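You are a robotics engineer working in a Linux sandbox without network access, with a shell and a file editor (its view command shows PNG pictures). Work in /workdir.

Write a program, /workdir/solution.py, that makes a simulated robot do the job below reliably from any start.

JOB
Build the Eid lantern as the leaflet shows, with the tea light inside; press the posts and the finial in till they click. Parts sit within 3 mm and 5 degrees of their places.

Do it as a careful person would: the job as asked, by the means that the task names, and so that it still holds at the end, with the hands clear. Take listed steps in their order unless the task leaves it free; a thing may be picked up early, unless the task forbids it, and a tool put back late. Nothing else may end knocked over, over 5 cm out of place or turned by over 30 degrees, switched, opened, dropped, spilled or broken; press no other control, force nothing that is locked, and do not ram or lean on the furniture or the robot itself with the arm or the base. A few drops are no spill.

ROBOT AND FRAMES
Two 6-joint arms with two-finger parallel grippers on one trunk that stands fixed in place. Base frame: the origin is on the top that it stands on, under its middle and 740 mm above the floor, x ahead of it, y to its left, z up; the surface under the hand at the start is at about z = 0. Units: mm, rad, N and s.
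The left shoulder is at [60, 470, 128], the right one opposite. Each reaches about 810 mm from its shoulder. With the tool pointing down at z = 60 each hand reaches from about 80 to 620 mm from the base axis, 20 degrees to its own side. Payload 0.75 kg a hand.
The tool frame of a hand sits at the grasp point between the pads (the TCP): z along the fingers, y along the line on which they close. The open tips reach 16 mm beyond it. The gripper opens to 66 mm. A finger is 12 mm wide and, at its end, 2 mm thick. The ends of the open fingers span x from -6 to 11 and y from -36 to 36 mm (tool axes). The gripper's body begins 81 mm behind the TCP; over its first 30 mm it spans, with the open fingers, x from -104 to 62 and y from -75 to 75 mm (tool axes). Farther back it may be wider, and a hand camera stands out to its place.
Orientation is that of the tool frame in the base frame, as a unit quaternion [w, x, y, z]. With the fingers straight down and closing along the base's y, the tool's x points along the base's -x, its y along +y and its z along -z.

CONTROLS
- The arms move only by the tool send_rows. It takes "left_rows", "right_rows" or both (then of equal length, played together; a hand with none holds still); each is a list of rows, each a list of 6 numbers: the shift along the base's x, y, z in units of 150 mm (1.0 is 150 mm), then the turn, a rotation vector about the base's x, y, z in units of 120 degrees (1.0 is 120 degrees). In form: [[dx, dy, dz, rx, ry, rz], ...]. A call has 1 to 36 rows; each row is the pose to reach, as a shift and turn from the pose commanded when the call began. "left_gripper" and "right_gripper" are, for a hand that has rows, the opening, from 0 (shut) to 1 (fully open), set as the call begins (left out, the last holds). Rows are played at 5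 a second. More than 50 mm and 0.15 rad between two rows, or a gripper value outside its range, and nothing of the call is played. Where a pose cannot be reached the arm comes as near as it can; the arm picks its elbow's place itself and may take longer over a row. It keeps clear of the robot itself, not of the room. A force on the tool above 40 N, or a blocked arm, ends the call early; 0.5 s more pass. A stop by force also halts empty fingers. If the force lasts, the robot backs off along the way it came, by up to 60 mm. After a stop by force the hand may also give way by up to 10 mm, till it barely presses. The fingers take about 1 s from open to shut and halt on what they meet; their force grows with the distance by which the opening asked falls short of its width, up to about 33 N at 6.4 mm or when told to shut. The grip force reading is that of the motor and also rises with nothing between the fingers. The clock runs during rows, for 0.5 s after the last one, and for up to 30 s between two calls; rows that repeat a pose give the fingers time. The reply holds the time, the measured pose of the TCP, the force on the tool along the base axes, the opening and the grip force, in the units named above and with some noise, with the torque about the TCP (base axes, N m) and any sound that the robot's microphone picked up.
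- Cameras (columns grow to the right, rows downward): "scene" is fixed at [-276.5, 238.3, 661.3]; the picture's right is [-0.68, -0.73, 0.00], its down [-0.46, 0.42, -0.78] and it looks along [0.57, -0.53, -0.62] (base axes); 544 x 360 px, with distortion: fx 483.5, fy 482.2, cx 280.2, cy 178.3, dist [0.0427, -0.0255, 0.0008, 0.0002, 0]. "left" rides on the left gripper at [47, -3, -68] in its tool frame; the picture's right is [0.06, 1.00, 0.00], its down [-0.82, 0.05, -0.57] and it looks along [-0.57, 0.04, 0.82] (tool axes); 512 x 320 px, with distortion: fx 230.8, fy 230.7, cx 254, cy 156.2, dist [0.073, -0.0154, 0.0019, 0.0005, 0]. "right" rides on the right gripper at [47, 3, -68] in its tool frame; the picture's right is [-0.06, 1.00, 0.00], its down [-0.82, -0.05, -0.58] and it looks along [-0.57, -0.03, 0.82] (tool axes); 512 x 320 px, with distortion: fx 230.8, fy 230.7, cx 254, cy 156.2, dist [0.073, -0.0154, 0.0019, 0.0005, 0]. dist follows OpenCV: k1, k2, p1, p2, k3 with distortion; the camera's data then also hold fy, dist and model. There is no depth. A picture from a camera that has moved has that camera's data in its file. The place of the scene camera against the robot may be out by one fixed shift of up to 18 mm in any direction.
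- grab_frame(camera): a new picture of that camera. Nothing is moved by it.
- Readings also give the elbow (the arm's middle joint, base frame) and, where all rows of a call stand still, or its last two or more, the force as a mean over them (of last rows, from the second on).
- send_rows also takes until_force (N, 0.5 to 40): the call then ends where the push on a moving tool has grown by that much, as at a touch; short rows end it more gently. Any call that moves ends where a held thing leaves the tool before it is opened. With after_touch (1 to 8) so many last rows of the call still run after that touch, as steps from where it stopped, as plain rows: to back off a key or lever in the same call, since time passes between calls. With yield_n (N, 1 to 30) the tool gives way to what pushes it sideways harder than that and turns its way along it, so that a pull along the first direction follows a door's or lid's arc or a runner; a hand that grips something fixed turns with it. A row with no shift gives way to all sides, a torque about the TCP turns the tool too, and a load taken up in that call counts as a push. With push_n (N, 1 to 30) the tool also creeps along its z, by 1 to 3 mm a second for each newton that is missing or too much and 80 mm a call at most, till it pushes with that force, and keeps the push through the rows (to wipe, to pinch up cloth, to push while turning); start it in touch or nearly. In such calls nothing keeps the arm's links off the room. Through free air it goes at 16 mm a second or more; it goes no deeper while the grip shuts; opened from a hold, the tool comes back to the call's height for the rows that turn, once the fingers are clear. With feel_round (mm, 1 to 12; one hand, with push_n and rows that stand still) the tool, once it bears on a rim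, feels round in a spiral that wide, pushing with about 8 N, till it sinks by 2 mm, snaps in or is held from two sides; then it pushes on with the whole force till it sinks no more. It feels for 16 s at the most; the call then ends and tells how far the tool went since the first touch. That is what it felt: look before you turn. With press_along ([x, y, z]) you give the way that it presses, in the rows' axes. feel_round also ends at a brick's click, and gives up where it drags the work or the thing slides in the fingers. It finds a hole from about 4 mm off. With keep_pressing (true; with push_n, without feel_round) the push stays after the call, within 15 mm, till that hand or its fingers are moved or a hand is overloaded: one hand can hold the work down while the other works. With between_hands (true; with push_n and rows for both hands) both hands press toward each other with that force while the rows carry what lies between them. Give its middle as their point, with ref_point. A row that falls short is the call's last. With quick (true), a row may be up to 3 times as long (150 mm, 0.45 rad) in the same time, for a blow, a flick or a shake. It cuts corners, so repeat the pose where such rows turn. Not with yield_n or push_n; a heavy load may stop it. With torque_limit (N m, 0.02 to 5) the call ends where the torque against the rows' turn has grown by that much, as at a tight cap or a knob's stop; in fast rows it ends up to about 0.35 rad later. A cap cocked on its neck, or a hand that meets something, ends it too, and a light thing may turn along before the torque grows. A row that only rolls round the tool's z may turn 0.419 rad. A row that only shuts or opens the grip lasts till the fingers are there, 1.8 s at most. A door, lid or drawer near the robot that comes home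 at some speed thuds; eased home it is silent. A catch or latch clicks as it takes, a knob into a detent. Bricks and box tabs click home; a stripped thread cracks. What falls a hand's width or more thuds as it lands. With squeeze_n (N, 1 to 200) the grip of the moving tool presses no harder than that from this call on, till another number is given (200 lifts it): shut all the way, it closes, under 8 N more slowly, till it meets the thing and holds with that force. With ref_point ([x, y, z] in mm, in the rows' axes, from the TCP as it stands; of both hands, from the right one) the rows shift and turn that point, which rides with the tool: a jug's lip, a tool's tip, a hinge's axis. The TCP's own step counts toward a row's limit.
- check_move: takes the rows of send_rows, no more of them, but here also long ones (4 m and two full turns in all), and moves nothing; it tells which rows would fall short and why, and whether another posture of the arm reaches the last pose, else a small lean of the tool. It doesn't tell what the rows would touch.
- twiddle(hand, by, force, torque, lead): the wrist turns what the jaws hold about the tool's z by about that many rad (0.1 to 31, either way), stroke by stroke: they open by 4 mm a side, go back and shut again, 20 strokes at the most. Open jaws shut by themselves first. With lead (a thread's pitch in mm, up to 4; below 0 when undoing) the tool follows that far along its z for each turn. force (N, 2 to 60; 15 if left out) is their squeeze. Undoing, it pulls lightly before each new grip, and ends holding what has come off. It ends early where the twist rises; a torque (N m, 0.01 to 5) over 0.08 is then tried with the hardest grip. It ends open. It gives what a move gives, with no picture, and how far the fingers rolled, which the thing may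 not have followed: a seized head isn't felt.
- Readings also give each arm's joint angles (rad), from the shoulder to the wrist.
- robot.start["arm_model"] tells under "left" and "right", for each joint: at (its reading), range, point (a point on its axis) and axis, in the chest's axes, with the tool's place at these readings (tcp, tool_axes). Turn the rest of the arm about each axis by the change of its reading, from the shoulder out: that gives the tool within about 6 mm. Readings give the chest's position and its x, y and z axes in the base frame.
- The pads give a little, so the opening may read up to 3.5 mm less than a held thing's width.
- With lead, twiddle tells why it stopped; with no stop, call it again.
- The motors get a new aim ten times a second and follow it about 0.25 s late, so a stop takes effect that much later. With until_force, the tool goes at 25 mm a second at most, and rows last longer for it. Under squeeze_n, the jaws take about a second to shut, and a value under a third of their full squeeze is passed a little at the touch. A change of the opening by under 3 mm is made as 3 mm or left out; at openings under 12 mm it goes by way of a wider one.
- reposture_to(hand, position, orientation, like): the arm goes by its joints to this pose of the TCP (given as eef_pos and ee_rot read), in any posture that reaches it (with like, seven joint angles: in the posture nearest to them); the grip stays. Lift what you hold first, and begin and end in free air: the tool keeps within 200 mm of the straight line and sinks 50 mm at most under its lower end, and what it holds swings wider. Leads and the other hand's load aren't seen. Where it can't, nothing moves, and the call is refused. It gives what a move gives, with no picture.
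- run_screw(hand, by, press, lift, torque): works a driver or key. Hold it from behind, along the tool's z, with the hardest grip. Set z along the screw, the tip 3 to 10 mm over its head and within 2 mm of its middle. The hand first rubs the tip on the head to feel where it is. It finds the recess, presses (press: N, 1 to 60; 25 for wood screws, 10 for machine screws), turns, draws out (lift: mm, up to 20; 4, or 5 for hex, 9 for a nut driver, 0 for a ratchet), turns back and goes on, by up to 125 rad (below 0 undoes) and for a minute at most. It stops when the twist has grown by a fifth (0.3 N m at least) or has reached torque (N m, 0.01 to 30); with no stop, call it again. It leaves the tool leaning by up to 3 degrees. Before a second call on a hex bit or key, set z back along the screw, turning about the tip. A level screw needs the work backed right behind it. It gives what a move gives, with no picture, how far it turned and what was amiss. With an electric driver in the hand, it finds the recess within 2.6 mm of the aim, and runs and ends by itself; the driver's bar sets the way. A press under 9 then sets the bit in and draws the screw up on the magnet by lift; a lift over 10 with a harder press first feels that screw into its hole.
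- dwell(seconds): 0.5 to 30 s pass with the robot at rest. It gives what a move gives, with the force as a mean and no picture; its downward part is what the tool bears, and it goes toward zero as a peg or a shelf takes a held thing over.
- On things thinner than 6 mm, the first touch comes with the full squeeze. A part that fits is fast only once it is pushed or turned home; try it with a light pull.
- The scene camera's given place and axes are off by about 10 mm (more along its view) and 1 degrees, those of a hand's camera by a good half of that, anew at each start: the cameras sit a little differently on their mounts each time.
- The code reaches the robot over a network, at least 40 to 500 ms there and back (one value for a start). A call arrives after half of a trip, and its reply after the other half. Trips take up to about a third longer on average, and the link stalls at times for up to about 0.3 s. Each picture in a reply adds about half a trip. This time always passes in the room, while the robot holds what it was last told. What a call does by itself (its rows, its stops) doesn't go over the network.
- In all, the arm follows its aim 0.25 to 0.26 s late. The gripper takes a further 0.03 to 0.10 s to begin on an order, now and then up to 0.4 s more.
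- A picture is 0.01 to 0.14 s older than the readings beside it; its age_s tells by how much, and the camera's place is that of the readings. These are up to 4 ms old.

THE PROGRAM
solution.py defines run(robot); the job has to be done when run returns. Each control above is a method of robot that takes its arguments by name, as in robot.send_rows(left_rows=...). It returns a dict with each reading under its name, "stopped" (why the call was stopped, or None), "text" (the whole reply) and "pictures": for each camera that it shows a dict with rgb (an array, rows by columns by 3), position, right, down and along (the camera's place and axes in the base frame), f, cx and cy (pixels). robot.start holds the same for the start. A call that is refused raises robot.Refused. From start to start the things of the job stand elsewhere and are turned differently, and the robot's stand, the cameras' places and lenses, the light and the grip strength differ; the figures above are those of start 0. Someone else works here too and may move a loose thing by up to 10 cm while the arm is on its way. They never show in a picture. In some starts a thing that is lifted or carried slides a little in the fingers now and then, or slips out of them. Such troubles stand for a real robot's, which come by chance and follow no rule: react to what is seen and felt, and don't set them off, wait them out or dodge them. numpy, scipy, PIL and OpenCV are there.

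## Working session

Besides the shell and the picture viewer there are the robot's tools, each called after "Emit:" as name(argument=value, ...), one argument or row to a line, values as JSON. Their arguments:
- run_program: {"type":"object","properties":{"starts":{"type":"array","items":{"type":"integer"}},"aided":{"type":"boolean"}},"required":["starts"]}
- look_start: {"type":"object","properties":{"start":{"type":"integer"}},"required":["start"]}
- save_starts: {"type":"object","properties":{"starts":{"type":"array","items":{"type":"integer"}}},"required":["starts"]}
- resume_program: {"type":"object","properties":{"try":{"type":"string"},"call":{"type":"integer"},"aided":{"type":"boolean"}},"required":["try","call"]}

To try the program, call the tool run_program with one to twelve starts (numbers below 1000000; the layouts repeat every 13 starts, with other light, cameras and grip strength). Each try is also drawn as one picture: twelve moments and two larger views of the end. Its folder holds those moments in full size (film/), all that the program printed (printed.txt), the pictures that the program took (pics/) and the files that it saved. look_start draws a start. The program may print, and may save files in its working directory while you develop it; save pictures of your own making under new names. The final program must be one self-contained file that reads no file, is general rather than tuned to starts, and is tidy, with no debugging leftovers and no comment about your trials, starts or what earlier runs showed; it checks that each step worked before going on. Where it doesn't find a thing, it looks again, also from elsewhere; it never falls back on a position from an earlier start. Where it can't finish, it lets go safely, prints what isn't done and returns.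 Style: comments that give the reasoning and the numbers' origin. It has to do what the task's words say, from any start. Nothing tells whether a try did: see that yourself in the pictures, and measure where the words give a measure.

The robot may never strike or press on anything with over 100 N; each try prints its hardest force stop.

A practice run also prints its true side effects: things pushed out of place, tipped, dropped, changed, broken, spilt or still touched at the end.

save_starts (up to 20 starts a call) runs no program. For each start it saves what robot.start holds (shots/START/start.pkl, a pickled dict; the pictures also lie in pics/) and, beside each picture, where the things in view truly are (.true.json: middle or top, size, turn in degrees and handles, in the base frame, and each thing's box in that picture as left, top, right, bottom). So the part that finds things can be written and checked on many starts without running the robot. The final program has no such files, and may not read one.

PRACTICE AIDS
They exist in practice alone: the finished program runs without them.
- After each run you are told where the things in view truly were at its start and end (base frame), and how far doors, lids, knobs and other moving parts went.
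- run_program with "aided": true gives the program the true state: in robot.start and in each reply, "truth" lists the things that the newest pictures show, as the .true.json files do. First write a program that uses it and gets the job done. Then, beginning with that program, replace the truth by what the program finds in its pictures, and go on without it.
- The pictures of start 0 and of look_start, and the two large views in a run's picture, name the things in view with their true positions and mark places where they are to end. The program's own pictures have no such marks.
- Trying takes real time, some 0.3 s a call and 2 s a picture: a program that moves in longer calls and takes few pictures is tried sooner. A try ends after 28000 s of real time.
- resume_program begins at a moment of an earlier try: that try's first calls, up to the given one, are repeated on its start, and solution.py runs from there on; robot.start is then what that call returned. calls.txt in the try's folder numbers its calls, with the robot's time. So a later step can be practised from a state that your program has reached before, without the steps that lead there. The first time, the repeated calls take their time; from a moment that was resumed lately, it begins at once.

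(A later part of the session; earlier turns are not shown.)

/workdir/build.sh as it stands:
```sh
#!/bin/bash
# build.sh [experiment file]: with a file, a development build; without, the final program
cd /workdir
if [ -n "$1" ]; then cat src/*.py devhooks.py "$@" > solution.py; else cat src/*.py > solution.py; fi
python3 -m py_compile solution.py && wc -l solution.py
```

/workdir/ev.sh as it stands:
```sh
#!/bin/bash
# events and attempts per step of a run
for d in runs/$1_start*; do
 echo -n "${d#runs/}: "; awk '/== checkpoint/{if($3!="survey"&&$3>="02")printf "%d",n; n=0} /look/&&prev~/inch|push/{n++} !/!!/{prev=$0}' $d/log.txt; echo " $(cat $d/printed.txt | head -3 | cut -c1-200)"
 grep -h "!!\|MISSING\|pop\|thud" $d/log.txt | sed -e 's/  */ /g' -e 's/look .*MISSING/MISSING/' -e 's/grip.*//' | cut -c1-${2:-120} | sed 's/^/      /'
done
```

Emit:
run_program(
  starts=[117,118,119,120,121,122,123,124,125,127,128,129],
  aided=true,
)

```text
start 117: the program ran to its end; ended at 611 s after 399 calls; force stops 0; side effects: none; picture: runs/061_start117/film.png
truly, at the start (base frame, mm): lantern base middle [360.0, -145.0, 11.0], turned -20.0 degrees; green lantern panel middle [330.0, 8.0, 57.0], turned -94.0 degrees; purple lantern panel middle [296.0, 11.0, 57.0], turned -94.0 degrees; purple lantern panel middle [228.0, 16.0, 57.0], turned -94.0 degrees; green lantern panel middle [262.0, 14.0, 57.0], turned -94.0 degrees; battery tea light middle [132.0, -168.0, 18.0], turned -154.0 degrees; lantern roof middle [305.0, -445.0, 37.0], turned -145.0 degrees; lantern post middle [125.0, 53.0, 65.0], turned -94.0 degrees; lantern post middle [121.0, -3.0, 65.0], turned -94.0 degrees; lantern post middle [180.0, 48.0, 65.0], turned -94.0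 degrees; lantern post middle [176.0, -8.0, 65.0], turned -94.0 degrees; crescent finial middle [378.0, -265.0, 9.0], turned 87.0 degrees; lantern parts rack middle [218.0, 17.0, 11.0], turned -94.0 degrees; green t-shirt middle [254.0, 258.0, 23.0], its own corners (two of the hem, then the upper outer ends) [[165.0, 238.0, 2.0], [235.0, 179.0, 15.0], [309.0, 170.0, 11.0], [219.0, 359.0, 1.0]], the middle of its top edge [361.0, 225.0, 14.0], 24% lying open; lantern parts board middle [282.0, -347.0, 10.0], turned -95.0 degrees; lantern leaflet middle [569.0, -170.0, 133.0], turned -90.0 degrees
truly, at the end (base frame, mm): lantern base middle [356.0, -152.0, 11.0], turned -24.0 degrees; green lantern panel middle [395.0, -168.0, 67.0], turned -114.0 degrees; purple lantern panel middle [339.0, -190.0, 67.0], turned 156.0 degrees; purple lantern panel middle [373.0, -113.0, 67.0], turned 156.0 degrees; green lantern panel middle [318.0, -135.0, 67.0], turned -114.0 degrees; lantern roof middle [356.0, -151.0, 142.0], turned -114.0 degrees; lantern post middle [301.0, -173.0, 62.0], turned -114.0 degrees; lantern post middle [334.0, -96.0, 62.0], turned -113.0 degrees; lantern post middle [411.0, -130.0, 62.0], turned -114.0 degrees; crescent finial middle [356.0, -151.0, 186.0], turned 66.0 degrees; green t-shirt middle [254.0, 258.0, 23.0], its own corners (two of the hem, then the upper outer ends) [[165.0, 238.0, 2.0], [235.0, 179.0, 15.0], [309.0, 170.0, 11.0], [219.0, 359.0, 1.0]], the middle of its top edge [361.0, 225.0, 14.0], 24% lying open; lantern parts rack middle [217.0, 17.0, 11.0], turned -94.0 degrees; lantern leaflet middle [569.0, -170.0, 133.0], turned -90.0 degrees; lantern parts board middle [283.0, -346.0, 10.0], turned -94.0 degrees
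The lantern is built.

start 118: the program ran to its end; ended at 621 s after 385 calls; force stops 0; side effects: none; picture: runs/061_start118/film.png
truly, at the start (base frame, mm): lantern base middle [344.0, -171.0, 11.0], turned -43.0 degrees; green lantern panel middle [431.0, 12.0, 57.0], turned -86.0 degrees; purple lantern panel middle [397.0, 10.0, 57.0], turned -86.0 degrees; purple lantern panel middle [329.0, 6.0, 57.0], turned -86.0 degrees; green lantern panel middle [363.0, 8.0, 57.0], turned -86.0 degrees; battery tea light middle [475.0, -136.0, 18.0], turned -58.0 degrees; lantern roof middle [409.0, -403.0, 37.0], turned -1.0 degrees; lantern post middle [222.0, 27.0, 65.0], turned -86.0 degrees; lantern post middle [225.0, -29.0, 65.0], turned -86.0 degrees; lantern post middle [277.0, 30.0, 65.0], turned -86.0 degrees; lantern post middle [280.0, -26.0, 65.0], turned -86.0 degrees; crescent finial middle [302.0, -470.0, 17.0], turned 158.0 degrees; lantern parts rack middle [318.0, 5.0, 11.0], turned -86.0 degrees; green t-shirt middle [304.0, 208.0, 23.0], its own corners (two of the hem, then the upper outer ends) [[215.0, 188.0, 2.0], [285.0, 129.0, 15.0], [359.0, 120.0, 11.0], [269.0, 309.0, 1.0]], the middle of its top edge [411.0, 175.0, 14.0], 24% lying open; lantern parts board middle [289.0, -454.0, 10.0], turned -88.0 degrees; lantern leaflet middle [618.0, -235.0, 133.0], turned -90.0 degrees
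truly, at the end (base frame, mm): lantern base middle [341.0, -175.0, 11.0], turned -43.0 degrees; green lantern panel middle [372.0, -203.0, 67.0], turned -132.0 degrees; purple lantern panel middle [312.0, -206.0, 67.0], turned 137.0 degrees; purple lantern panel middle [368.0, -144.0, 67.0], turned 137.0 degrees; green lantern panel middle [310.0, -146.0, 67.0], turned -133.0 degrees; lantern roof middle [341.0, -174.0, 142.0], turned 47.0 degrees; lantern post middle [281.0, -177.0, 62.0], turned -133.0 degrees; lantern post middle [338.0, -115.0, 62.0], turned -133.0 degrees; crescent finial middle [341.0, -174.0, 186.0], turned -134.0 degrees; green t-shirt middle [304.0, 208.0, 23.0], its own corners (two of the hem, then the upper outer ends) [[215.0, 188.0, 2.0], [285.0, 129.0, 15.0], [359.0, 120.0, 11.0], [269.0, 309.0, 1.0]], the middle of its top edge [411.0, 175.0, 14.0], 24% lying open; lantern parts rack middle [319.0, 4.0, 11.0], turned -87.0 degrees; lantern leaflet middle [618.0, -235.0, 133.0], turned -90.0 degrees
The lantern is built.

start 119: the program ran to its end; ended at 589 s after 385 calls; force stops 0; side effects: none; picture: runs/061_start119/film.png
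truly, at the start (base frame, mm): lantern base middle [330.0, -213.0, 11.0], turned 171.0 degrees; green lantern panel middle [420.0, 38.0, 57.0], turned -67.0 degrees; purple lantern panel middle [389.0, 25.0, 57.0], turned -67.0 degrees; purple lantern panel middle [326.0, -2.0, 57.0], turned -67.0 degrees; green lantern panel middle [357.0, 11.0, 57.0], turned -67.0 degrees; battery tea light middle [229.0, -354.0, 26.0], turned -151.0 degrees; lantern roof middle [423.0, -448.0, 39.0], turned 1.0 degrees; lantern post middle [218.0, -18.0, 65.0], turned -67.0 degrees; lantern post middle [240.0, -69.0, 65.0], turned -67.0 degrees; lantern post middle [269.0, 4.0, 65.0], turned -67.0 degrees; lantern post middle [290.0, -48.0, 65.0], turned -67.0 degrees; crescent finial middle [151.0, -272.0, 9.0], turned 148.0 degrees; lantern parts board middle [321.0, -439.0, 10.0], turned -98.0 degrees; lantern leaflet middle [619.0, -220.0, 133.0], turned -90.0 degrees; green t-shirt middle [304.0, 208.0, 23.0], its own corners (two of the hem, then the upper outer ends) [[215.0, 188.0, 2.0], [285.0, 129.0, 15.0], [359.0, 120.0, 11.0], [269.0, 309.0, 1.0]], the middle of its top edge [411.0, 175.0, 14.0], 24% lying open; lantern parts rack middle [316.0, -6.0, 11.0], turned -67.0 degrees
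truly, at the end (base frame, mm): lantern base middle [324.0, -219.0, 11.0], turned 171.0 degrees; purple lantern panel middle [331.0, -177.0, 67.0], turned 171.0 degrees; green lantern panel middle [282.0, -212.0, 67.0], turned -99.0 degrees; lantern roof middle [324.0, -220.0, 142.0], turned 81.0 degrees; lantern post middle [276.0, -254.0, 62.0], turned -9.0 degrees; lantern post middle [289.0, -171.0, 62.0], turned -10.0 degrees; lantern post middle [372.0, -185.0, 62.0], turned -9.0 degrees; crescent finial middle [324.0, -220.0, 186.0], turned -99.0 degrees; green t-shirt middle [304.0, 208.0, 23.0], its own corners (two of the hem, then the upper outer ends) [[215.0, 188.0, 2.0], [285.0, 129.0, 15.0], [359.0, 120.0, 11.0], [269.0, 309.0, 1.0]], the middle of its top edge [411.0, 175.0, 14.0], 24% lying open; lantern parts rack middle [314.0, -8.0, 11.0], turned -67.0 degrees; lantern parts board middle [321.0, -439.0, 10.0], turned -98.0 degrees
The lantern is built.

start 120: the program ran to its end; ended at 597 s after 399 calls; force stops 0; side effects: none; picture: runs/061_start120/film.png
truly, at the start (base frame, mm): lantern base middle [425.0, -204.0, 11.0], turned 83.0 degrees; green lantern panel middle [356.0, 36.0, 57.0], turned -66.0 degrees; purple lantern panel middle [325.0, 22.0, 57.0], turned -66.0 degrees; purple lantern panel middle [263.0, -6.0, 57.0], turned -66.0 degrees; green lantern panel middle [294.0, 8.0, 57.0], turned -66.0 degrees; battery tea light middle [200.0, -520.0, 18.0], turned -153.0 degrees; lantern roof middle [191.0, -316.0, 37.0], turned -117.0 degrees; lantern post middle [155.0, -24.0, 65.0], turned -66.0 degrees; lantern post middle [178.0, -75.0, 65.0], turned -66.0 degrees; lantern post middle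 [205.0, -1.0, 65.0], turned -66.0 degrees; lantern post middle [228.0, -52.0, 65.0], turned -66.0 degrees; crescent finial middle [311.0, -223.0, 9.0], turned -28.0 degrees; lantern parts board middle [289.0, -397.0, 10.0], turned -93.0 degrees; lantern leaflet middle [619.0, -220.0, 133.0], turned -90.0 degrees; green t-shirt middle [304.0, 208.0, 23.0], its own corners (two of the hem, then the upper outer ends) [[215.0, 188.0, 2.0], [285.0, 129.0, 15.0], [359.0, 120.0, 11.0], [269.0, 309.0, 1.0]], the middle of its top edge [411.0, 175.0, 14.0], 24% lying open
truly, at the end (base frame, mm): lantern base middle [417.0, -205.0, 11.0], turned 86.0 degrees; green lantern panel middle [421.0, -164.0, 67.0], turned 176.0 degrees; purple lantern panel middle [376.0, -202.0, 67.0], turned -94.0 degrees; lantern roof middle [417.0, -207.0, 142.0], turned 176.0 degrees; lantern post middle [372.0, -244.0, 62.0], turned 176.0 degrees; lantern post middle [378.0, -161.0, 62.0], turned -94.0 degrees; lantern post middle [456.0, -250.0, 62.0], turned 176.0 degrees; lantern post middle [462.0, -167.0, 62.0], turned -94.0 degrees; crescent finial middle [417.0, -207.0, 186.0], turned -4.0 degrees; green t-shirt middle [304.0, 208.0, 23.0], its own corners (two of the hem, then the upper outer ends) [[215.0, 188.0, 2.0], [285.0, 129.0, 15.0], [359.0, 120.0, 11.0], [269.0, 309.0, 1.0]], the middle of its top edge [411.0, 175.0, 14.0], 24% lying open; lantern leaflet middle [619.0, -220.0, 133.0], turned -90.0 degrees; lantern parts board middle [289.0, -397.0, 10.0], turned -93.0 degrees
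The lantern is built.

start 121: the program ran to its end; ended at 769 s after 391 calls; force stops 0; side effects: none; picture: runs/061_start121/film.png
truly, at the start (base frame, mm): lantern base middle [281.0, -191.0, 11.0], turned 177.0 degrees; green lantern panel middle [462.0, -46.0, 57.0], turned -96.0 degrees; purple lantern panel middle [428.0, -43.0, 57.0], turned -96.0 degrees; purple lantern panel middle [360.0, -36.0, 57.0], turned -96.0 degrees; green lantern panel middle [394.0, -40.0, 57.0], turned -96.0 degrees; battery tea light middle [349.0, -537.0, 18.0], turned -109.0 degrees; lantern roof middle [376.0, -325.0, 39.0], turned -88.0 degrees; lantern post middle [258.0, 2.0, 65.0], turned -96.0 degrees; lantern post middle [252.0, -54.0, 65.0], turned -96.0 degrees; lantern post middle [312.0, -4.0, 65.0], turned -96.0 degrees; lantern post middle [307.0, -59.0, 65.0], turned -96.0 degrees; crescent finial middle [203.0, -482.0, 9.0], turned 40.0 degrees; lantern parts rack middle [349.0, -35.0, 11.0], turned -96.0 degrees; lantern parts board middle [325.0, -405.0, 10.0], turned -90.0 degrees; green t-shirt middle [304.0, 208.0, 23.0], its own corners (two of the hem, then the upper outer ends) [[215.0, 188.0, 2.0], [285.0, 129.0, 15.0], [359.0, 120.0, 11.0], [269.0, 309.0, 1.0]], the middle of its top edge [411.0, 175.0, 14.0], 24% lying open; lantern leaflet middle [612.0, -211.0, 133.0], turned -92.0 degrees
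truly, at the end (base frame, mm): lantern base middle [277.0, -197.0, 11.0], turned 179.0 degrees; green lantern panel middle [318.0, -198.0, 67.0], turned -91.0 degrees; purple lantern panel middle [276.0, -239.0, 67.0], turned 179.0 degrees; purple lantern panel middle [278.0, -155.0, 67.0], turned 179.0 degrees; green lantern panel middle [235.0, -196.0, 67.0], turned -90.0 degrees; lantern roof middle [277.0, -197.0, 142.0], turned -91.0 degrees; lantern post middle [234.0, -239.0, 62.0], turned -91.0 degrees; lantern post middle [236.0, -155.0, 62.0], turned -92.0 degrees; lantern post middle [318.0, -240.0, 62.0], turned 179.0 degrees; lantern post middle [320.0, -156.0, 62.0], turned -91.0 degrees; crescent finial middle [277.0, -197.0, 186.0], turned 89.0 degrees; green t-shirt middle [304.0, 208.0, 23.0], its own corners (two of the hem, then the upper outer ends) [[215.0, 188.0, 2.0], [285.0, 129.0, 15.0], [359.0, 120.0, 11.0], [269.0, 309.0, 1.0]], the middle of its top edge [411.0, 175.0, 14.0], 24% lying open; lantern parts rack middle [349.0, -36.0, 11.0], turned -95.0 degrees; lantern parts board middle [325.0, -405.0, 10.0], turned -90.0 degrees
The lantern is built.

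start 122: the program ran to its end; ended at 589 s after 408 calls; force stops 0; side effects: none; picture: runs/061_start122/film.png
truly, at the start (base frame, mm): lantern base middle [274.0, -146.0, 11.0], turned 178.0 degrees; green lantern panel middle [318.0, 32.0, 57.0], turned -89.0 degrees; purple lantern panel middle [284.0, 31.0, 57.0], turned -89.0 degrees; purple lantern panel middle [216.0, 31.0, 57.0], turned -89.0 degrees; green lantern panel middle [250.0, 31.0, 57.0], turned -89.0 degrees; battery tea light middle [409.0, -83.0, 18.0], turned -82.0 degrees; lantern roof middle [350.0, -438.0, 37.0], turned -121.0 degrees; lantern post middle [110.0, 57.0, 65.0], turned -89.0 degrees; lantern post middle [111.0, 1.0, 65.0], turned -89.0 degrees; lantern post middle [165.0, 58.0, 65.0], turned -89.0 degrees; lantern post middle [166.0, 2.0, 65.0], turned -89.0 degrees; crescent finial middle [94.0, -329.0, 9.0], turned 139.0 degrees; lantern parts rack middle [205.0, 31.0, 11.0], turned -89.0 degrees; lantern parts board middle [272.0, -367.0, 10.0], turned -68.0 degrees; green t-shirt middle [254.0, 258.0, 23.0], its own corners (two of the hem, then the upper outer ends) [[165.0, 238.0, 2.0], [235.0, 179.0, 15.0], [309.0, 170.0, 11.0], [219.0, 359.0, 1.0]], the middle of its top edge [361.0, 225.0, 14.0], 24% lying open; lantern leaflet middle [560.0, -200.0, 133.0], turned -92.0 degrees
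truly, at the end (base frame, mm): lantern base middle [271.0, -154.0, 11.0], turned 176.0 degrees; green lantern panel middle [313.0, -157.0, 67.0], turned -95.0 degrees; purple lantern panel middle [269.0, -196.0, 67.0], turned 176.0 degrees; purple lantern panel middle [274.0, -112.0, 67.0], turned 176.0 degrees; green lantern panel middle [229.0, -151.0, 67.0], turned -95.0 degrees; battery tea light middle [270.0, -155.0, 36.0], turned -83.0 degrees; lantern roof middle [272.0, -154.0, 142.0], turned -4.0 degrees; lantern post middle [226.0, -193.0, 62.0], turned -94.0 degrees; lantern post middle [232.0, -109.0, 62.0], turned -95.0 degrees; lantern post middle [316.0, -115.0, 62.0], turned -94.0 degrees; crescent finial middle [272.0, -154.0, 186.0], turned -95.0 degrees; green t-shirt middle [254.0, 258.0, 23.0], its own corners (two of the hem, then the upper outer ends) [[165.0, 238.0, 2.0], [235.0, 179.0, 15.0], [309.0, 170.0, 11.0], [219.0, 359.0, 1.0]], the middle of its top edge [361.0, 225.0, 14.0], 24% lying open; lantern parts rack middle [205.0, 30.0, 11.0], turned -89.0 degrees; lantern parts board middle [273.0, -367.0, 10.0], turned -68.0 degrees
The lantern is built.

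start 123: the program ran to its end; ended at 629 s after 402 calls; force stops 0; side effects: none; picture: runs/061_start123/film.png
truly, at the start (base frame, mm): lantern base middle [338.0, -187.0, 11.0], turned -96.0 degrees; green lantern panel middle [402.0, 19.0, 57.0], turned -95.0 degrees; purple lantern panel middle [368.0, 22.0, 57.0], turned -95.0 degrees; purple lantern panel middle [300.0, 28.0, 57.0], turned -95.0 degrees; green lantern panel middle [334.0, 25.0, 57.0], turned -95.0 degrees; battery tea light middle [145.0, -158.0, 18.0], turned 165.0 degrees; lantern roof middle [319.0, -487.0, 37.0], turned -119.0 degrees; lantern post middle [198.0, 65.0, 65.0], turned -95.0 degrees; lantern post middle [193.0, 10.0, 65.0], turned -95.0 degrees; lantern post middle [252.0, 60.0, 65.0], turned -95.0 degrees; lantern post middle [247.0, 5.0, 65.0], turned -95.0 degrees; crescent finial middle [353.0, -373.0, 17.0], turned -174.0 degrees; lantern parts rack middle [290.0, 29.0, 11.0], turned -95.0 degrees; lantern parts board middle [280.0, -383.0, 10.0], turned -113.0 degrees; lantern leaflet middle [587.0, -236.0, 133.0], turned -90.0 degrees; green t-shirt middle [304.0, 258.0, 23.0], its own corners (two of the hem, then the upper outer ends) [[215.0, 238.0, 2.0], [285.0, 179.0, 15.0], [359.0, 170.0, 11.0], [269.0, 359.0, 1.0]], the middle of its top edge [411.0, 225.0, 14.0], 24% lying open
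truly, at the end (base frame, mm): lantern base middle [334.0, -192.0, 11.0], turned -95.0 degrees; green lantern panel middle [376.0, -196.0, 67.0], turned -95.0 degrees; purple lantern panel middle [331.0, -234.0, 67.0], turned 175.0 degrees; purple lantern panel middle [338.0, -150.0, 67.0], turned 175.0 degrees; green lantern panel middle [292.0, -188.0, 67.0], turned -95.0 degrees; lantern roof middle [333.0, -193.0, 142.0], turned -5.0 degrees; lantern post middle [288.0, -231.0, 62.0], turned -95.0 degrees; lantern post middle [296.0, -147.0, 62.0], turned -95.0 degrees; lantern post middle [372.0, -238.0, 62.0], turned 175.0 degrees; lantern post middle [380.0, -154.0, 62.0], turned -95.0 degrees; crescent finial middle [333.0, -193.0, 186.0], turned -96.0 degrees; green t-shirt middle [304.0, 258.0, 23.0], its own corners (two of the hem, then the upper outer ends) [[215.0, 238.0, 2.0], [285.0, 179.0, 15.0], [359.0, 170.0, 11.0], [269.0, 359.0, 1.0]], the middle of its top edge [411.0, 225.0, 14.0], 24% lying open; lantern parts board middle [280.0, -382.0, 10.0], turned -113.0 degrees; lantern parts rack middle [290.0, 28.0, 11.0], turned -95.0 degrees; lantern leaflet middle [587.0, -236.0, 133.0], turned -90.0 degrees
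The lantern is built.

start 124: the program ran to its end; ended at 726 s after 415 calls; force stops 0; side effects: none; picture: runs/061_start124/film.png
truly, at the start (base frame, mm): lantern base middle [372.0, -252.0, 11.0], turned 140.0 degrees; green lantern panel middle [381.0, -18.0, 57.0], turned -94.0 degrees; purple lantern panel middle [347.0, -16.0, 57.0], turned -94.0 degrees; purple lantern panel middle [279.0, -11.0, 57.0], turned -94.0 degrees; green lantern panel middle [313.0, -13.0, 57.0], turned -94.0 degrees; battery tea light middle [126.0, -339.0, 18.0], turned 2.0 degrees; lantern roof middle [384.0, -474.0, 39.0], turned 73.0 degrees; lantern post middle [175.0, 24.0, 65.0], turned -94.0 degrees; lantern post middle [172.0, -32.0, 65.0], turned -94.0 degrees; lantern post middle [230.0, 20.0, 65.0], turned -94.0 degrees; lantern post middle [226.0, -36.0, 65.0], turned -94.0 degrees; crescent finial middle [233.0, -281.0, 9.0], turned -175.0 degrees; lantern parts board middle [313.0, -444.0, 10.0], turned -92.0 degrees; green t-shirt middle [304.0, 208.0, 23.0], its own corners (two of the hem, then the upper outer ends) [[215.0, 188.0, 2.0], [285.0, 129.0, 15.0], [359.0, 120.0, 11.0], [269.0, 309.0, 1.0]], the middle of its top edge [411.0, 175.0, 14.0], 24% lying open; lantern leaflet middle [584.0, -268.0, 133.0], turned -91.0 degrees
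truly, at the end (base frame, mm): lantern base middle [369.0, -254.0, 11.0], turned 140.0 degrees; purple lantern panel middle [397.0, -222.0, 67.0], turned 140.0 degrees; green lantern panel middle [337.0, -227.0, 67.0], turned -130.0 degrees; lantern roof middle [369.0, -254.0, 142.0], turned 139.0 degrees; lantern post middle [310.0, -259.0, 62.0], turned -131.0 degrees; lantern post middle [364.0, -195.0, 62.0], turned -131.0 degrees; lantern post middle [428.0, -249.0, 62.0], turned -131.0 degrees; crescent finial middle [369.0, -254.0, 186.0], turned 50.0 degrees; lantern leaflet middle [584.0, -268.0, 133.0], turned -91.0 degrees; green t-shirt middle [304.0, 208.0, 23.0], its own corners (two of the hem, then the upper outer ends) [[215.0, 188.0, 2.0], [285.0, 129.0, 15.0], [359.0, 120.0, 11.0], [269.0, 309.0, 1.0]], the middle of its top edge [411.0, 175.0, 14.0], 24% lying open; lantern parts board middle [313.0, -444.0, 10.0], turned -92.0 degrees
The lantern is built.

start 125: the program ran to its end; ended at 765 s after 409 calls; force stops 0; side effects: none; picture: runs/061_start125/film.png
truly, at the start (base frame, mm): lantern base middle [281.0, -224.0, 11.0], turned -102.0 degrees; green lantern panel middle [381.0, -54.0, 57.0], turned -106.0 degrees; purple lantern panel middle [348.0, -45.0, 57.0], turned -106.0 degrees; purple lantern panel middle [283.0, -26.0, 57.0], turned -106.0 degrees; green lantern panel middle [316.0, -35.0, 57.0], turned -106.0 degrees; battery tea light middle [397.0, -202.0, 18.0], turned -54.0 degrees; lantern roof middle [386.0, -456.0, 37.0], turned 0.0 degrees; lantern post middle [190.0, 31.0, 65.0], turned -106.0 degrees; lantern post middle [174.0, -23.0, 65.0], turned -106.0 degrees; lantern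 post middle [242.0, 16.0, 65.0], turned -106.0 degrees; lantern post middle [226.0, -38.0, 65.0], turned -106.0 degrees; crescent finial middle [459.0, -275.0, 9.0], turned 101.0 degrees; lantern parts board middle [295.0, -395.0, 10.0], turned -96.0 degrees; green t-shirt middle [304.0, 208.0, 23.0], its own corners (two of the hem, then the upper outer ends) [[215.0, 188.0, 2.0], [285.0, 129.0, 15.0], [359.0, 120.0, 11.0], [269.0, 309.0, 1.0]], the middle of its top edge [411.0, 175.0, 14.0], 24% lying open; lantern leaflet middle [605.0, -221.0, 133.0], turned -90.0 degrees; lantern parts rack middle [273.0, -23.0, 11.0], turned -106.0 degrees
truly, at the end (base frame, mm): lantern base middle [277.0, -226.0, 11.0], turned -102.0 degrees; purple lantern panel middle [286.0, -185.0, 67.0], turned 168.0 degrees; green lantern panel middle [236.0, -217.0, 67.0], turned -102.0 degrees; lantern roof middle [276.0, -226.0, 142.0], turned 77.0 degrees; lantern post middle [227.0, -258.0, 62.0], turned -102.0 degrees; lantern post middle [245.0, -176.0, 62.0], turned -103.0 degrees; lantern post middle [327.0, -194.0, 62.0], turned -103.0 degrees; crescent finial middle [276.0, -226.0, 186.0], turned -104.0 degrees; green t-shirt middle [304.0, 208.0, 23.0], its own corners (two of the hem, then the upper outer ends) [[215.0, 188.0, 2.0], [285.0, 129.0, 15.0], [359.0, 120.0, 11.0], [269.0, 309.0, 1.0]], the middle of its top edge [411.0, 175.0, 14.0], 24% lying open; lantern parts rack middle [273.0, -23.0, 11.0], turned -106.0 degrees; lantern parts board middle [295.0, -395.0, 10.0], turned -96.0 degrees
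The lantern is built.

start 127: the program ran to its end; ended at 595 s after 383 calls; force stops 0; side effects: none; picture: runs/061_start127/film.png
truly, at the start (base frame, mm): lantern base middle [386.0, -207.0, 11.0], turned 75.0 degrees; green lantern panel middle [336.0, 7.0, 57.0], turned -86.0 degrees; purple lantern panel middle [302.0, 5.0, 57.0], turned -86.0 degrees; purple lantern panel middle [234.0, -1.0, 57.0], turned -86.0 degrees; green lantern panel middle [268.0, 2.0, 57.0], turned -86.0 degrees; battery tea light middle [245.0, -347.0, 26.0], turned -134.0 degrees; lantern roof middle [190.0, -162.0, 31.0], turned 107.0 degrees; lantern post middle [126.0, 19.0, 65.0], turned -86.0 degrees; lantern post middle [131.0, -37.0, 65.0], turned -86.0 degrees; lantern post middle [181.0, 23.0, 65.0], turned -86.0 degrees; lantern post middle [186.0, -33.0, 65.0], turned -86.0 degrees; crescent finial middle [424.0, -365.0, 9.0], turned -32.0 degrees; lantern parts rack middle [223.0, -2.0, 11.0], turned -86.0 degrees; lantern parts board middle [285.0, -377.0, 10.0], turned -88.0 degrees; green t-shirt middle [254.0, 258.0, 23.0], its own corners (two of the hem, then the upper outer ends) [[165.0, 238.0, 2.0], [235.0, 179.0, 15.0], [309.0, 170.0, 11.0], [219.0, 359.0, 1.0]], the middle of its top edge [361.0, 225.0, 14.0], 24% lying open; lantern leaflet middle [571.0, -110.0, 133.0], turned -90.0 degrees
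truly, at the end (base frame, mm): lantern base middle [377.0, -211.0, 11.0], turned 75.0 degrees; green lantern panel middle [418.0, -221.0, 67.0], turned -105.0 degrees; purple lantern panel middle [367.0, -251.0, 67.0], turned 165.0 degrees; purple lantern panel middle [388.0, -170.0, 67.0], turned 165.0 degrees; green lantern panel middle [336.0, -200.0, 67.0], turned -105.0 degrees; lantern roof middle [377.0, -211.0, 142.0], turned 75.0 degrees; lantern post middle [326.0, -241.0, 62.0], turned -105.0 degrees; lantern post middle [347.0, -160.0, 62.0], turned -105.0 degrees; lantern post middle [429.0, -181.0, 62.0], turned -104.0 degrees; crescent finial middle [377.0, -212.0, 186.0], turned 75.0 degrees; green t-shirt middle [254.0, 258.0, 23.0], its own corners (two of the hem, then the upper outer ends) [[165.0, 238.0, 2.0], [235.0, 179.0, 15.0], [309.0, 170.0, 11.0], [219.0, 359.0, 1.0]], the middle of its top edge [361.0, 225.0, 14.0], 24% lying open; lantern parts rack middle [225.0, -2.0, 11.0], turned -85.0 degrees; lantern leaflet middle [571.0, -110.0, 133.0], turned -90.0 degrees; lantern parts board middle [285.0, -377.0, 10.0], turned -88.0 degrees
The lantern is built.

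start 128: the program ran to its end; ended at 665 s after 415 calls; force stops 0; side effects: none; picture: runs/061_start128/film.png
truly, at the start (base frame, mm): lantern base middle [402.0, -250.0, 11.0], turned -7.0 degrees; green lantern panel middle [415.0, -57.0, 57.0], turned -91.0 degrees; purple lantern panel middle [382.0, -57.0, 57.0], turned -91.0 degrees; purple lantern panel middle [314.0, -56.0, 57.0], turned -91.0 degrees; green lantern panel middle [348.0, -57.0, 57.0], turned -91.0 degrees; battery tea light middle [409.0, -365.0, 26.0], turned -110.0 degrees; lantern roof middle [167.0, -213.0, 31.0], turned -14.0 degrees; lantern post middle [208.0, -27.0, 65.0], turned -91.0 degrees; lantern post middle [207.0, -83.0, 65.0], turned -91.0 degrees; lantern post middle [263.0, -27.0, 65.0], turned -91.0 degrees; lantern post middle [262.0, -83.0, 65.0], turned -91.0 degrees; crescent finial middle [373.0, -458.0, 17.0], turned 154.0 degrees; lantern parts board middle [308.0, -423.0, 10.0], turned -94.0 degrees; green t-shirt middle [304.0, 208.0, 23.0], its own corners (two of the hem, then the upper outer ends) [[215.0, 188.0, 2.0], [285.0, 129.0, 15.0], [359.0, 120.0, 11.0], [269.0, 309.0, 1.0]], the middle of its top edge [411.0, 175.0, 14.0], 24% lying open; lantern leaflet middle [604.0, -239.0, 133.0], turned -90.0 degrees; lantern parts rack middle [303.0, -56.0, 11.0], turned -91.0 degrees
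truly, at the end (base frame, mm): lantern base middle [393.0, -258.0, 11.0], turned -8.0 degrees; green lantern panel middle [398.0, -216.0, 67.0], turned 172.0 degrees; purple lantern panel middle [351.0, -252.0, 67.0], turned -98.0 degrees; lantern roof middle [392.0, -258.0, 142.0], turned -98.0 degrees; lantern post middle [345.0, -294.0, 62.0], turned 172.0 degrees; lantern post middle [357.0, -211.0, 62.0], turned -98.0 degrees; lantern post middle [440.0, -222.0, 62.0], turned 172.0 degrees; crescent finial middle [392.0, -258.0, 186.0], turned -8.0 degrees; green t-shirt middle [304.0, 208.0, 23.0], its own corners (two of the hem, then the upper outer ends) [[215.0, 188.0, 2.0], [285.0, 129.0, 15.0], [359.0, 120.0, 11.0], [269.0, 309.0, 1.0]], the middle of its top edge [411.0, 175.0, 14.0], 24% lying open; lantern leaflet middle [604.0, -239.0, 133.0], turned -90.0 degrees; lantern parts rack middle [303.0, -56.0, 11.0], turned -91.0 degrees; lantern parts board middle [308.0, -423.0, 10.0], turned -94.0 degrees
The lantern is built.

start 129: the program ran to its end; ended at 782 s after 404 calls; force stops 0; side effects: none; picture: runs/061_start129/film.png
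truly, at the start (base frame, mm): lantern base middle [284.0, -191.0, 11.0], turned 174.0 degrees; green lantern panel middle [417.0, -26.0, 57.0], turned -101.0 degrees; purple lantern panel middle [384.0, -19.0, 57.0], turned -101.0 degrees; purple lantern panel middle [317.0, -6.0, 57.0], turned -101.0 degrees; green lantern panel middle [350.0, -12.0, 57.0], turned -101.0 degrees; battery tea light middle [93.0, -231.0, 18.0], turned -60.0 degrees; lantern roof middle [327.0, -416.0, 39.0], turned -116.0 degrees; lantern post middle [219.0, 42.0, 65.0], turned -101.0 degrees; lantern post middle [208.0, -13.0, 65.0], turned -101.0 degrees; lantern post middle [273.0, 31.0, 65.0], turned -101.0 degrees; lantern post middle [262.0, -23.0, 65.0], turned -101.0 degrees; crescent finial middle [392.0, -231.0, 9.0], turned 143.0 degrees; lantern parts board middle [311.0, -391.0, 10.0], turned -88.0 degrees; green t-shirt middle [254.0, 258.0, 23.0], its own corners (two of the hem, then the upper outer ends) [[165.0, 238.0, 2.0], [235.0, 179.0, 15.0], [309.0, 170.0, 11.0], [219.0, 359.0, 1.0]], the middle of its top edge [361.0, 225.0, 14.0], 24% lying open; lantern leaflet middle [569.0, -170.0, 133.0], turned -90.0 degrees
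truly, at the end (base frame, mm): lantern base middle [275.0, -196.0, 11.0], turned 176.0 degrees; purple lantern panel middle [277.0, -154.0, 67.0], turned 176.0 degrees; green lantern panel middle [233.0, -194.0, 67.0], turned -94.0 degrees; lantern roof middle [275.0, -195.0, 142.0], turned -3.0 degrees; lantern post middle [230.0, -235.0, 62.0], turned -94.0 degrees; lantern post middle [236.0, -151.0, 62.0], turned -94.0 degrees; lantern post middle [320.0, -157.0, 62.0], turned -94.0 degrees; crescent finial middle [275.0, -195.0, 186.0], turned -94.0 degrees; green t-shirt middle [254.0, 258.0, 23.0], its own corners (two of the hem, then the upper outer ends) [[165.0, 238.0, 2.0], [235.0, 179.0, 15.0], [309.0, 170.0, 11.0], [219.0, 359.0, 1.0]], the middle of its top edge [361.0, 225.0, 14.0], 24% lying open; lantern parts rack middle [306.0, -5.0, 11.0], turned -101.0 degrees; lantern parts board middle [311.0, -391.0, 10.0], turned -88.0 degrees
The lantern is built.
```

```bash
cd /workdir && cp /tmp/cand_059.py solution.py; ./ev.sh 061 130 | grep -v "SLIDE"
```

```text
061_start117: 11111111111 The lantern is built.
061_start118: 11111111111 The lantern is built.
061_start119: 11111111111 The lantern is built.
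061_start120: 11111111111 The lantern is built.
061_start121: 11111111111 The lantern is built.
061_start122: 11111111111 The lantern is built.
      321 461.4 !! LOST roof held [ 96.66 -275.26 125.37] [ 3.16 -3.64 -26.99] o0.0 stopped in row 6 (right hand): the held thing left t
      324 !! SEARCH roof
      !! MOVED lantern roof [ 353. -440. 37.] -> [ 359. -487. 35.] yaw -127.0 tilt 3
      327 MISSING ['roof'] -> tool [ 351.9 -441.5 125. ]
      327 MISSING ['roof'] -> tool [ 351.9 -441.5 125. ]
      327 !! SEARCH roof
      !! MOVED lantern roof [ 359. -488. 35.] -> [ 362. -520. 31.] yaw -125.0 tilt 0
061_start123: 11111111111 The lantern is built.
061_start124: 11111111111 The lantern is built.
      412 MISSING ['finial'] -> tool [ 300.4 -190.1 251.1]
      412 MISSING ['finial'] -> tool [ 300.4 -190.1 251.1]
061_start125: 11111111111 The lantern is built.
061_start127: 11111111111 The lantern is built.
061_start128: 11111111111 The lantern is built.
061_start129: 11111111111 The lantern is built.
```

```bash
cd /workdir && ./build.sh && wc -l solution.py && awk 'length>120{print FILENAME": "FNR}' solution.py; diff /tmp/cand_059.py solution.py; python3 -m pyflakes solution.py 2>&1 | head; cp solution.py /tmp/cand_062.py
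```

```text
2144 solution.py
2144 solution.py
1720a1721,1725
>         if part is self.finial:
>             # Its roll hardly shows before it is taken, and a fit meets the crescent only from within 10 degrees.
>             rolled = [part.pose @ turn(Z * roll * DEG) for roll in range(-75, 91, 15)]
>             self.reconsider(self.arm.look(), part, rolled, spread([1.5, 0.3, 2.5], [4, 4, 3]))
>             self.world.doubt(part, spread([0, 0, 0], [4, 1, 2]))
2068c2073
<         seat, world = self.seats[finial], self.world
---
>         seat = self.seats[finial]
2073d2077
<             world.doubt(finial, spread([0, 0, 0], [4, 1, 2]))
python3.13: No module named pyflakes
```

```bash
cd /workdir && sed -n 1,330p solution.py
```

```text
"""Builds the Eid lantern with the right arm, in the leaflet's order: four posts into the base, the tea light,
the purple panels, the green ones, the roof, and the finial with its crescent parallel to the green panels.

The arm's readings are out by millimetres and degrees, and the parts have about a millimetre of play. So the
hand's camera leads: edge models of the parts are fitted to its pictures, and one filter learns from them
where the things are, how the held part sits in the fingers, and what the arm's errors are. The base stays
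where it stands, and the left arm only gets out of the way.
"""
import contextlib
import itertools

import cv2
import numpy as np
from scipy.spatial import ConvexHull
from scipy.spatial.transform import Rotation


# ---------------------------------------------------------------- rigid motions (4 x 4, mm and rad)

X, Y, Z = np.eye(3)
DEG = np.pi / 180
QUARTERS = np.arange(4) * 90 * DEG
HALVES = QUARTERS[::2]
ALL_ROUND = np.arange(24) * 15 * DEG


def pose(R=None, p=(0, 0, 0)):
    T = np.eye(4)
    if R is not None:
        T[:3, :3] = R
    T[:3, 3] = p
    return T


def shift(x=0.0, y=0.0, z=0.0):
    return pose(p=(x, y, z))


def turn(rotvec):
    return pose(cv2.Rodrigues(np.array(rotvec, float))[0])


def flat(x, y, yaw, z=0.0):
    """An upright pose."""
    return shift(x, y, z) @ turn(Z * yaw)


def nudge(v):
    """The pose for six numbers: a shift and a rotation vector."""
    return pose(turn(v[3:6])[:3, :3], v[:3])


def six(T):
    return np.r_[T[:3, 3], Rotation.from_matrix(T[:3, :3]).as_rotvec()]


def inv(T):
    return pose(T[:3, :3].T, -T[:3, :3].T @ T[:3, 3])


def apply(T, points):
    return np.asarray(points, float) @ T[:3, :3].T + T[:3, 3]


def unit(v):
    return v / np.maximum(np.linalg.norm(v, axis=-1, keepdims=True), 1e-12)


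def wrap(angle, period=2 * np.pi):
    return (angle + period / 2) % period - period / 2


def yaw_of(T):
    return np.arctan2(T[1, 0] - T[0, 1], T[0, 0] + T[1, 1])


def tilt_of(T):
    return np.arccos(np.clip(T[2, 2], -1, 1))


def gap(A, B):
    """The shift and the rotation vector, in the outer frame's axes, that take pose A to pose B."""
    return np.r_[B[:3, 3] - A[:3, 3], Rotation.from_matrix(B[:3, :3] @ A[:3, :3].T).as_rotvec()]


def moved(T, v):
    """The reverse of gap()."""
    return pose(turn(v[3:])[:3, :3] @ T[:3, :3], T[:3, 3] + v[:3])


# ---------------------------------------------------------------- pictures and colours

# Colours as (log R/G, log B/G) in a picture balanced on the table top, with how far they stray
# between light and shade. Hue survives shading far better than brightness does.
TABLE_HUE = np.array([0.10, -0.215])
COLOURS = {
    "table": (TABLE_HUE, (0.06, 0.06)),
    "gold": ((0.25, -0.85), (0.13, 0.27)),
    "green": ((-0.52, -0.20), (0.20, 0.16)),
    "purple": ((0.42, 0.70), (0.20, 0.28)),
    "felt": ((-0.07, 0.13), (0.07, 0.11)),
    "wood": ((0.25, -0.33), (0.10, 0.15)),
    "white": ((0.01, -0.04), (0.045, 0.075)),
    "card": ((0.06, -0.13), (0.10, 0.14)),
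    "black": ((0.01, -0.02), (0.15, 0.2)),
    "any": ((0.0, 0.0), (1e3, 1e3)),
}
COLOUR_NAMES = list(COLOURS)
ANY, BLACK, CARD = (COLOUR_NAMES.index(n) for n in ("any", "black", "card"))
HUE_MEAN = np.array([COLOURS[n][0] for n in COLOUR_NAMES])
HUE_SPREAD = np.array([COLOURS[n][1] for n in COLOUR_NAMES])


def hue(rgb):
    """Log colour ratios; the offset of 4 grey levels keeps the grain of dark pixels from ruling."""
    logs = np.log(rgb + 4.0)
    return np.stack([logs[..., 0] - logs[..., 1], logs[..., 2] - logs[..., 1]], -1)


def likeness(rgb, colour):
    """0 to 1: how well pixels fit a colour (an index, or an array of them that broadcasts)."""
    like = np.exp(-0.5 * (((hue(rgb) - HUE_MEAN[colour]) / HUE_SPREAD[colour]) ** 2).sum(-1))
    dark, light = np.clip((95 - rgb.max(-1)) / 35, 0, 1), np.clip((rgb.max(-1) - 40) / 30, 0, 1)
    return like * np.where(colour == BLACK, dark, np.where(colour == CARD, light, 1))


def table_gains(pictures):
    """Channel gains that give the table top, the commonest bright warm hue, its standard colour."""
    pixels = np.vstack([cv2.blur(rgb, (5, 5))[:110:3, ::3].reshape(-1, 3) for rgb in pictures]).astype(float)
    hues = hue(pixels)
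    near = (pixels[:, 1] > 80) & (np.abs(hues - TABLE_HUE) < (0.17, 0.15)).all(1)
    if near.sum() < 200:
        return np.ones(3)
    centre = np.median(hues[near], 0)
    for _ in range(6):
        inner = near & (np.abs(hues - centre) < 0.06).all(1)
        if inner.sum() > 50:
            centre = hues[inner].mean(0)
    red, blue = np.exp(TABLE_HUE - centre)
    return np.array([red, 1, blue]) * np.clip(150 / np.median(pixels[near, 1]), 0.7, 1.4)


class Picture:
    """One picture with its lens. `read` is the camera's pose as the robot gives it."""

    def __init__(self, data, gains=1.0):
        self.rgb = (data["rgb"] * gains).astype(np.float32)
        self.size = np.array(self.rgb.shape[1::-1])
        self.focal = np.array([data["f"], data.get("fy", data["f"])])
        self.centre = np.array([data["cx"], data["cy"]])
        self.dist = np.array(data.get("dist", np.zeros(5)), float)
        axes = np.array([data["right"], data["down"], data["along"]]).T
        self.read = pose(Rotation.from_matrix(axes).as_matrix(), data["position"])
        self._maps = {}

    def project(self, points):
        """Camera-frame points to pixels. Far outside the view the lens polynomial is held still."""
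        xy = points[..., :2] / np.maximum(points[..., 2:], 1.0)
        x, y = xy[..., 0], xy[..., 1]
        r2 = np.minimum(x * x + y * y, 2.5)
        k1, k2, p1, p2, k3 = self.dist
        radial = 1 + r2 * (k1 + r2 * (k2 + r2 * k3))
        xs, ys = np.clip(x, -2, 2), np.clip(y, -2, 2)
        bent = np.stack([x * radial + 2 * p1 * xs * ys + p2 * (r2 + 2 * xs * xs),
                         y * radial + p1 * (r2 + 2 * ys * ys) + 2 * p2 * xs * ys], -1)
        return bent * self.focal + self.centre

    def rays(self, pixels):
        """Pixels to camera-frame directions with z = 1."""
        K = np.array([[self.focal[0], 0, self.centre[0]], [0, self.focal[1], self.centre[1]], [0, 0, 1]])
        xy = cv2.undistortPoints(np.array(pixels, float).reshape(-1, 1, 2), K, self.dist)[:, 0]
        return np.c_[xy, np.ones(len(xy))]

    def inside(self, pixels, margin=0):
        return ((pixels >= margin) & (pixels <= self.size - 1 - margin)).all(-1)

    def sample(self, pixels, image=None):
        image = self.rgb if image is None else image
        grid = pixels.reshape(pixels.shape[0], -1, 2).astype(np.float32)
        out = cv2.remap(image, grid, None, cv2.INTER_LINEAR, borderMode=cv2.BORDER_REPLICATE)
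        return out.reshape(pixels.shape[:-1] + image.shape[2:])

    def map(self, colour):
        """The likeness of every pixel to a named colour."""
        if colour not in self._maps:
            smooth = cv2.GaussianBlur(self.rgb, (0, 0), 0.8)
            # Grey has the hue of white, but is darker than the table (150) even where white is shaded.
            bright = np.clip((smooth[..., 1] - 80) / 50, 0, 1) if colour == "white" else 1
            self._maps[colour] = (bright * likeness(smooth, COLOUR_NAMES.index(colour))).astype(np.float32)
        return self._maps[colour]


# ---------------------------------------------------------------- shapes: edges to look for, solids that hide

class Shape:
    """A rigid thing. Each edge has two sides, each a face's (normal, way across the face, colour).

    `rest` is how it lies on a level top, and it looks the same when turned there by `repeats`. By colours
    alone that can be mistaken for any of `mixups`. Its edges are looked at every `step` px, and it counts
    as seen where `least_share` of them are."""

    def __init__(self, least_share=0.5, step=3.0):
        self.least_share, self.step = least_share, step
        self.edges, self.solids, self.corners, self.patches = [], [], np.zeros((0, 3)), []
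        self.rest, self.repeats, self.mixups = np.eye(4), 2 * np.pi, []
        self._table = self._cloud = None

    def solid(self, points):
        """A convex block that hides what lies behind it."""
        points = np.array(points, float)
        self.solids.append((np.unique(ConvexHull(points).equations.round(4), axis=0), points))
        self.corners = np.vstack([self.corners, points])
        return self

    def mesh(self, faces, creases=False):
        """Edges from (corners, colour) faces, anticlockwise from outside. An edge between two faces of one
        colour counts only as an outline, unless it is sharp and `creases` says that shading shows it."""
        sides = {}
        for corners, colour in faces:
            corners = np.array(corners, float)
            normal = unit(np.cross(corners - corners[0], np.roll(corners, -1, 0) - corners[0]).sum(0))
            for a, b in zip(corners, np.roll(corners, -1, 0)):
                key = tuple(sorted([tuple(a.round(3)), tuple(b.round(3))]))
                way = unit(np.cross(normal, b - a))
                sides.setdefault(key, []).append((normal, way * ((corners - a) @ way).max(), colour))
        for (a, b), both in sides.items():
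            if len(both) == 2 and a != b:
                shaded = creases and both[0][0] @ both[1][0] < 0.85
                self.edges.append((a, b, both[0], both[1], shaded or both[0][2] != both[1][2]))
        return self

    def stack(self, rings, colours, hides=True, creases=False):
        """A body through rings of corners, from the bottom up. `colours` names the bottom, each band
        and the top; a bottom or top named None is left open, so that its rim is not looked for."""
        rings = [np.array(r, float) for r in rings]
        faces = [(rings[0][::-1], colours[0]), (rings[-1], colours[-1])]
        for low, high, colour in zip(rings, rings[1:], colours[1:]):
            n = len(low)
            faces += [([low[i], low[(i + 1) % n], high[(i + 1) % n], high[i]], colour) for i in range(n)]
            if hides and abs(high - low)[:, 2].max() > 0:
                self.solid(np.vstack([low, high]))
        return self.mesh([f for f in faces if f[1]], creases)

    def line(self, a, b, normal, way, colour, other="any"):
        """A border on a flat face: `colour` lies on the side that `way` points to."""
        normal, way = np.array(normal, float), 10 * unit(np.array(way, float))
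        self.edges.append((a, b, (normal, way, colour), (normal, -way, other), True))
        return self

    def patch(self, colour, points, weight=1.0):
        """Level points that show this colour from above as it rests; with a weight below 0, that do not."""
        self.patches.append((colour, np.array(points, float), weight))
        return self

    def lying(self, repeats, rest=None, mixups=()):
        self.repeats, self.rest, self.mixups = repeats, self.rest if rest is None else rest, list(mixups)
        return self

    def table(self):
        if self._table is None:
            t = {"a": [e[0] for e in self.edges], "b": [e[1] for e in self.edges],
                 "normal": [(e[2][0], e[3][0]) for e in self.edges],
                 "way": [(e[2][1], e[3][1]) for e in self.edges],
                 "colour": [[COLOUR_NAMES.index(side[2]) for side in e[2:4]] for e in self.edges],
                 "crease": [e[4] for e in self.edges]}
            self._table = {k: np.array(v) for k, v in t.items()}
        return self._table

    def cloud(self):
        """Points some 7 mm apart on all edges and level tops, which stand for the shape as an obstacle."""
        if self._cloud is None:
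            points = [border(e[:2], 7) for e in self.edges]
            for planes, corners in self.solids:
                (x0, y0, _), (x1, y1, z) = corners.min(0), corners.max(0)
                top = np.array([(x, y, z) for x in np.arange(x0, x1, 7) for y in np.arange(y0, y1, 7)])
                points.append(top[(top @ planes[:, :3].T + planes[:, 3]).max(1) < 0.1])
            points = np.vstack(points)
            self._cloud = points[np.unique(np.round(points / 4), axis=0, return_index=True)[1]]
        return self._cloud

    def distance(self, points):
        """How near points (own frame) come to the solids; too little near corners, never too much."""
        return min((points @ planes[:, :3].T + planes[:, 3]).max(1).min(initial=99) for planes, _ in self.solids)

    def hides(self, eye, points, margin):
        """Which points (own frame) lie behind this shape, grown by `margin` mm, as seen from `eye`."""
        hidden = np.zeros(len(points), bool)
        ray = points - eye
        for planes, _ in self.solids:
            height = planes[:, :3] @ eye + planes[:, 3] - margin
            rate = ray @ planes[:, :3].T
            t = -height / np.where(np.abs(rate) < 1e-9, 1e-9, rate)
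            enter = np.where(rate < 0, t, 0).max(1)
            hidden |= enter < np.where(rate >= 0, t, 1).min(1).clip(max=1)
        return hidden


def square(half, z, half_y=None, at=(0, 0)):
    half_y = half if half_y is None else half_y
    return [(at[0] + sx * half, at[1] + sy * half_y, z) for sx, sy in ((-1, -1), (1, -1), (1, 1), (-1, 1))]


def circle(radius, z, n=24):
    angles = np.arange(n) * 2 * np.pi / n
    radius *= 1 + (1 - np.cos(np.pi / n)) / 2  # corners outside by as much as the flats are inside
    return np.c_[radius * np.cos(angles), radius * np.sin(angles), np.full(n, float(z))]


def border(corners, step=9.0):
    """Points along the sides of a polygon."""
    corners = np.array(corners, float)
    return np.vstack([np.linspace(a, b, int(np.linalg.norm(b - a) / step) + 1, endpoint=False)
                      for a, b in zip(corners, np.roll(corners, -1, 0))])


class Marks:
    """Points on the edges of one shape that show in one picture."""

    def __init__(self, picture, shape, T, others):
        t = shape.table()
        eye = inv(T)[:3, 3]
        sight = unit(eye - (t["a"] + t["b"]) / 2)
        facing = np.einsum("ejk,ek->ej", t["normal"], sight)
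        shows = facing > 0
        both = shows.all(1)
        edge = np.flatnonzero(shows.any(1) & (~both | t["crease"]))
        ends = picture.project(apply(T, np.stack([t["a"][edge], t["b"][edge]])))
        count = np.clip(np.linalg.norm(ends[1] - ends[0], axis=1) / shape.step + 0.5, 1, 70).astype(int)
        # Only a card's corners tell where it is within its own plane, so each of them counts six times.
        corner = (t["colour"][edge] == CARD).all(1)
```

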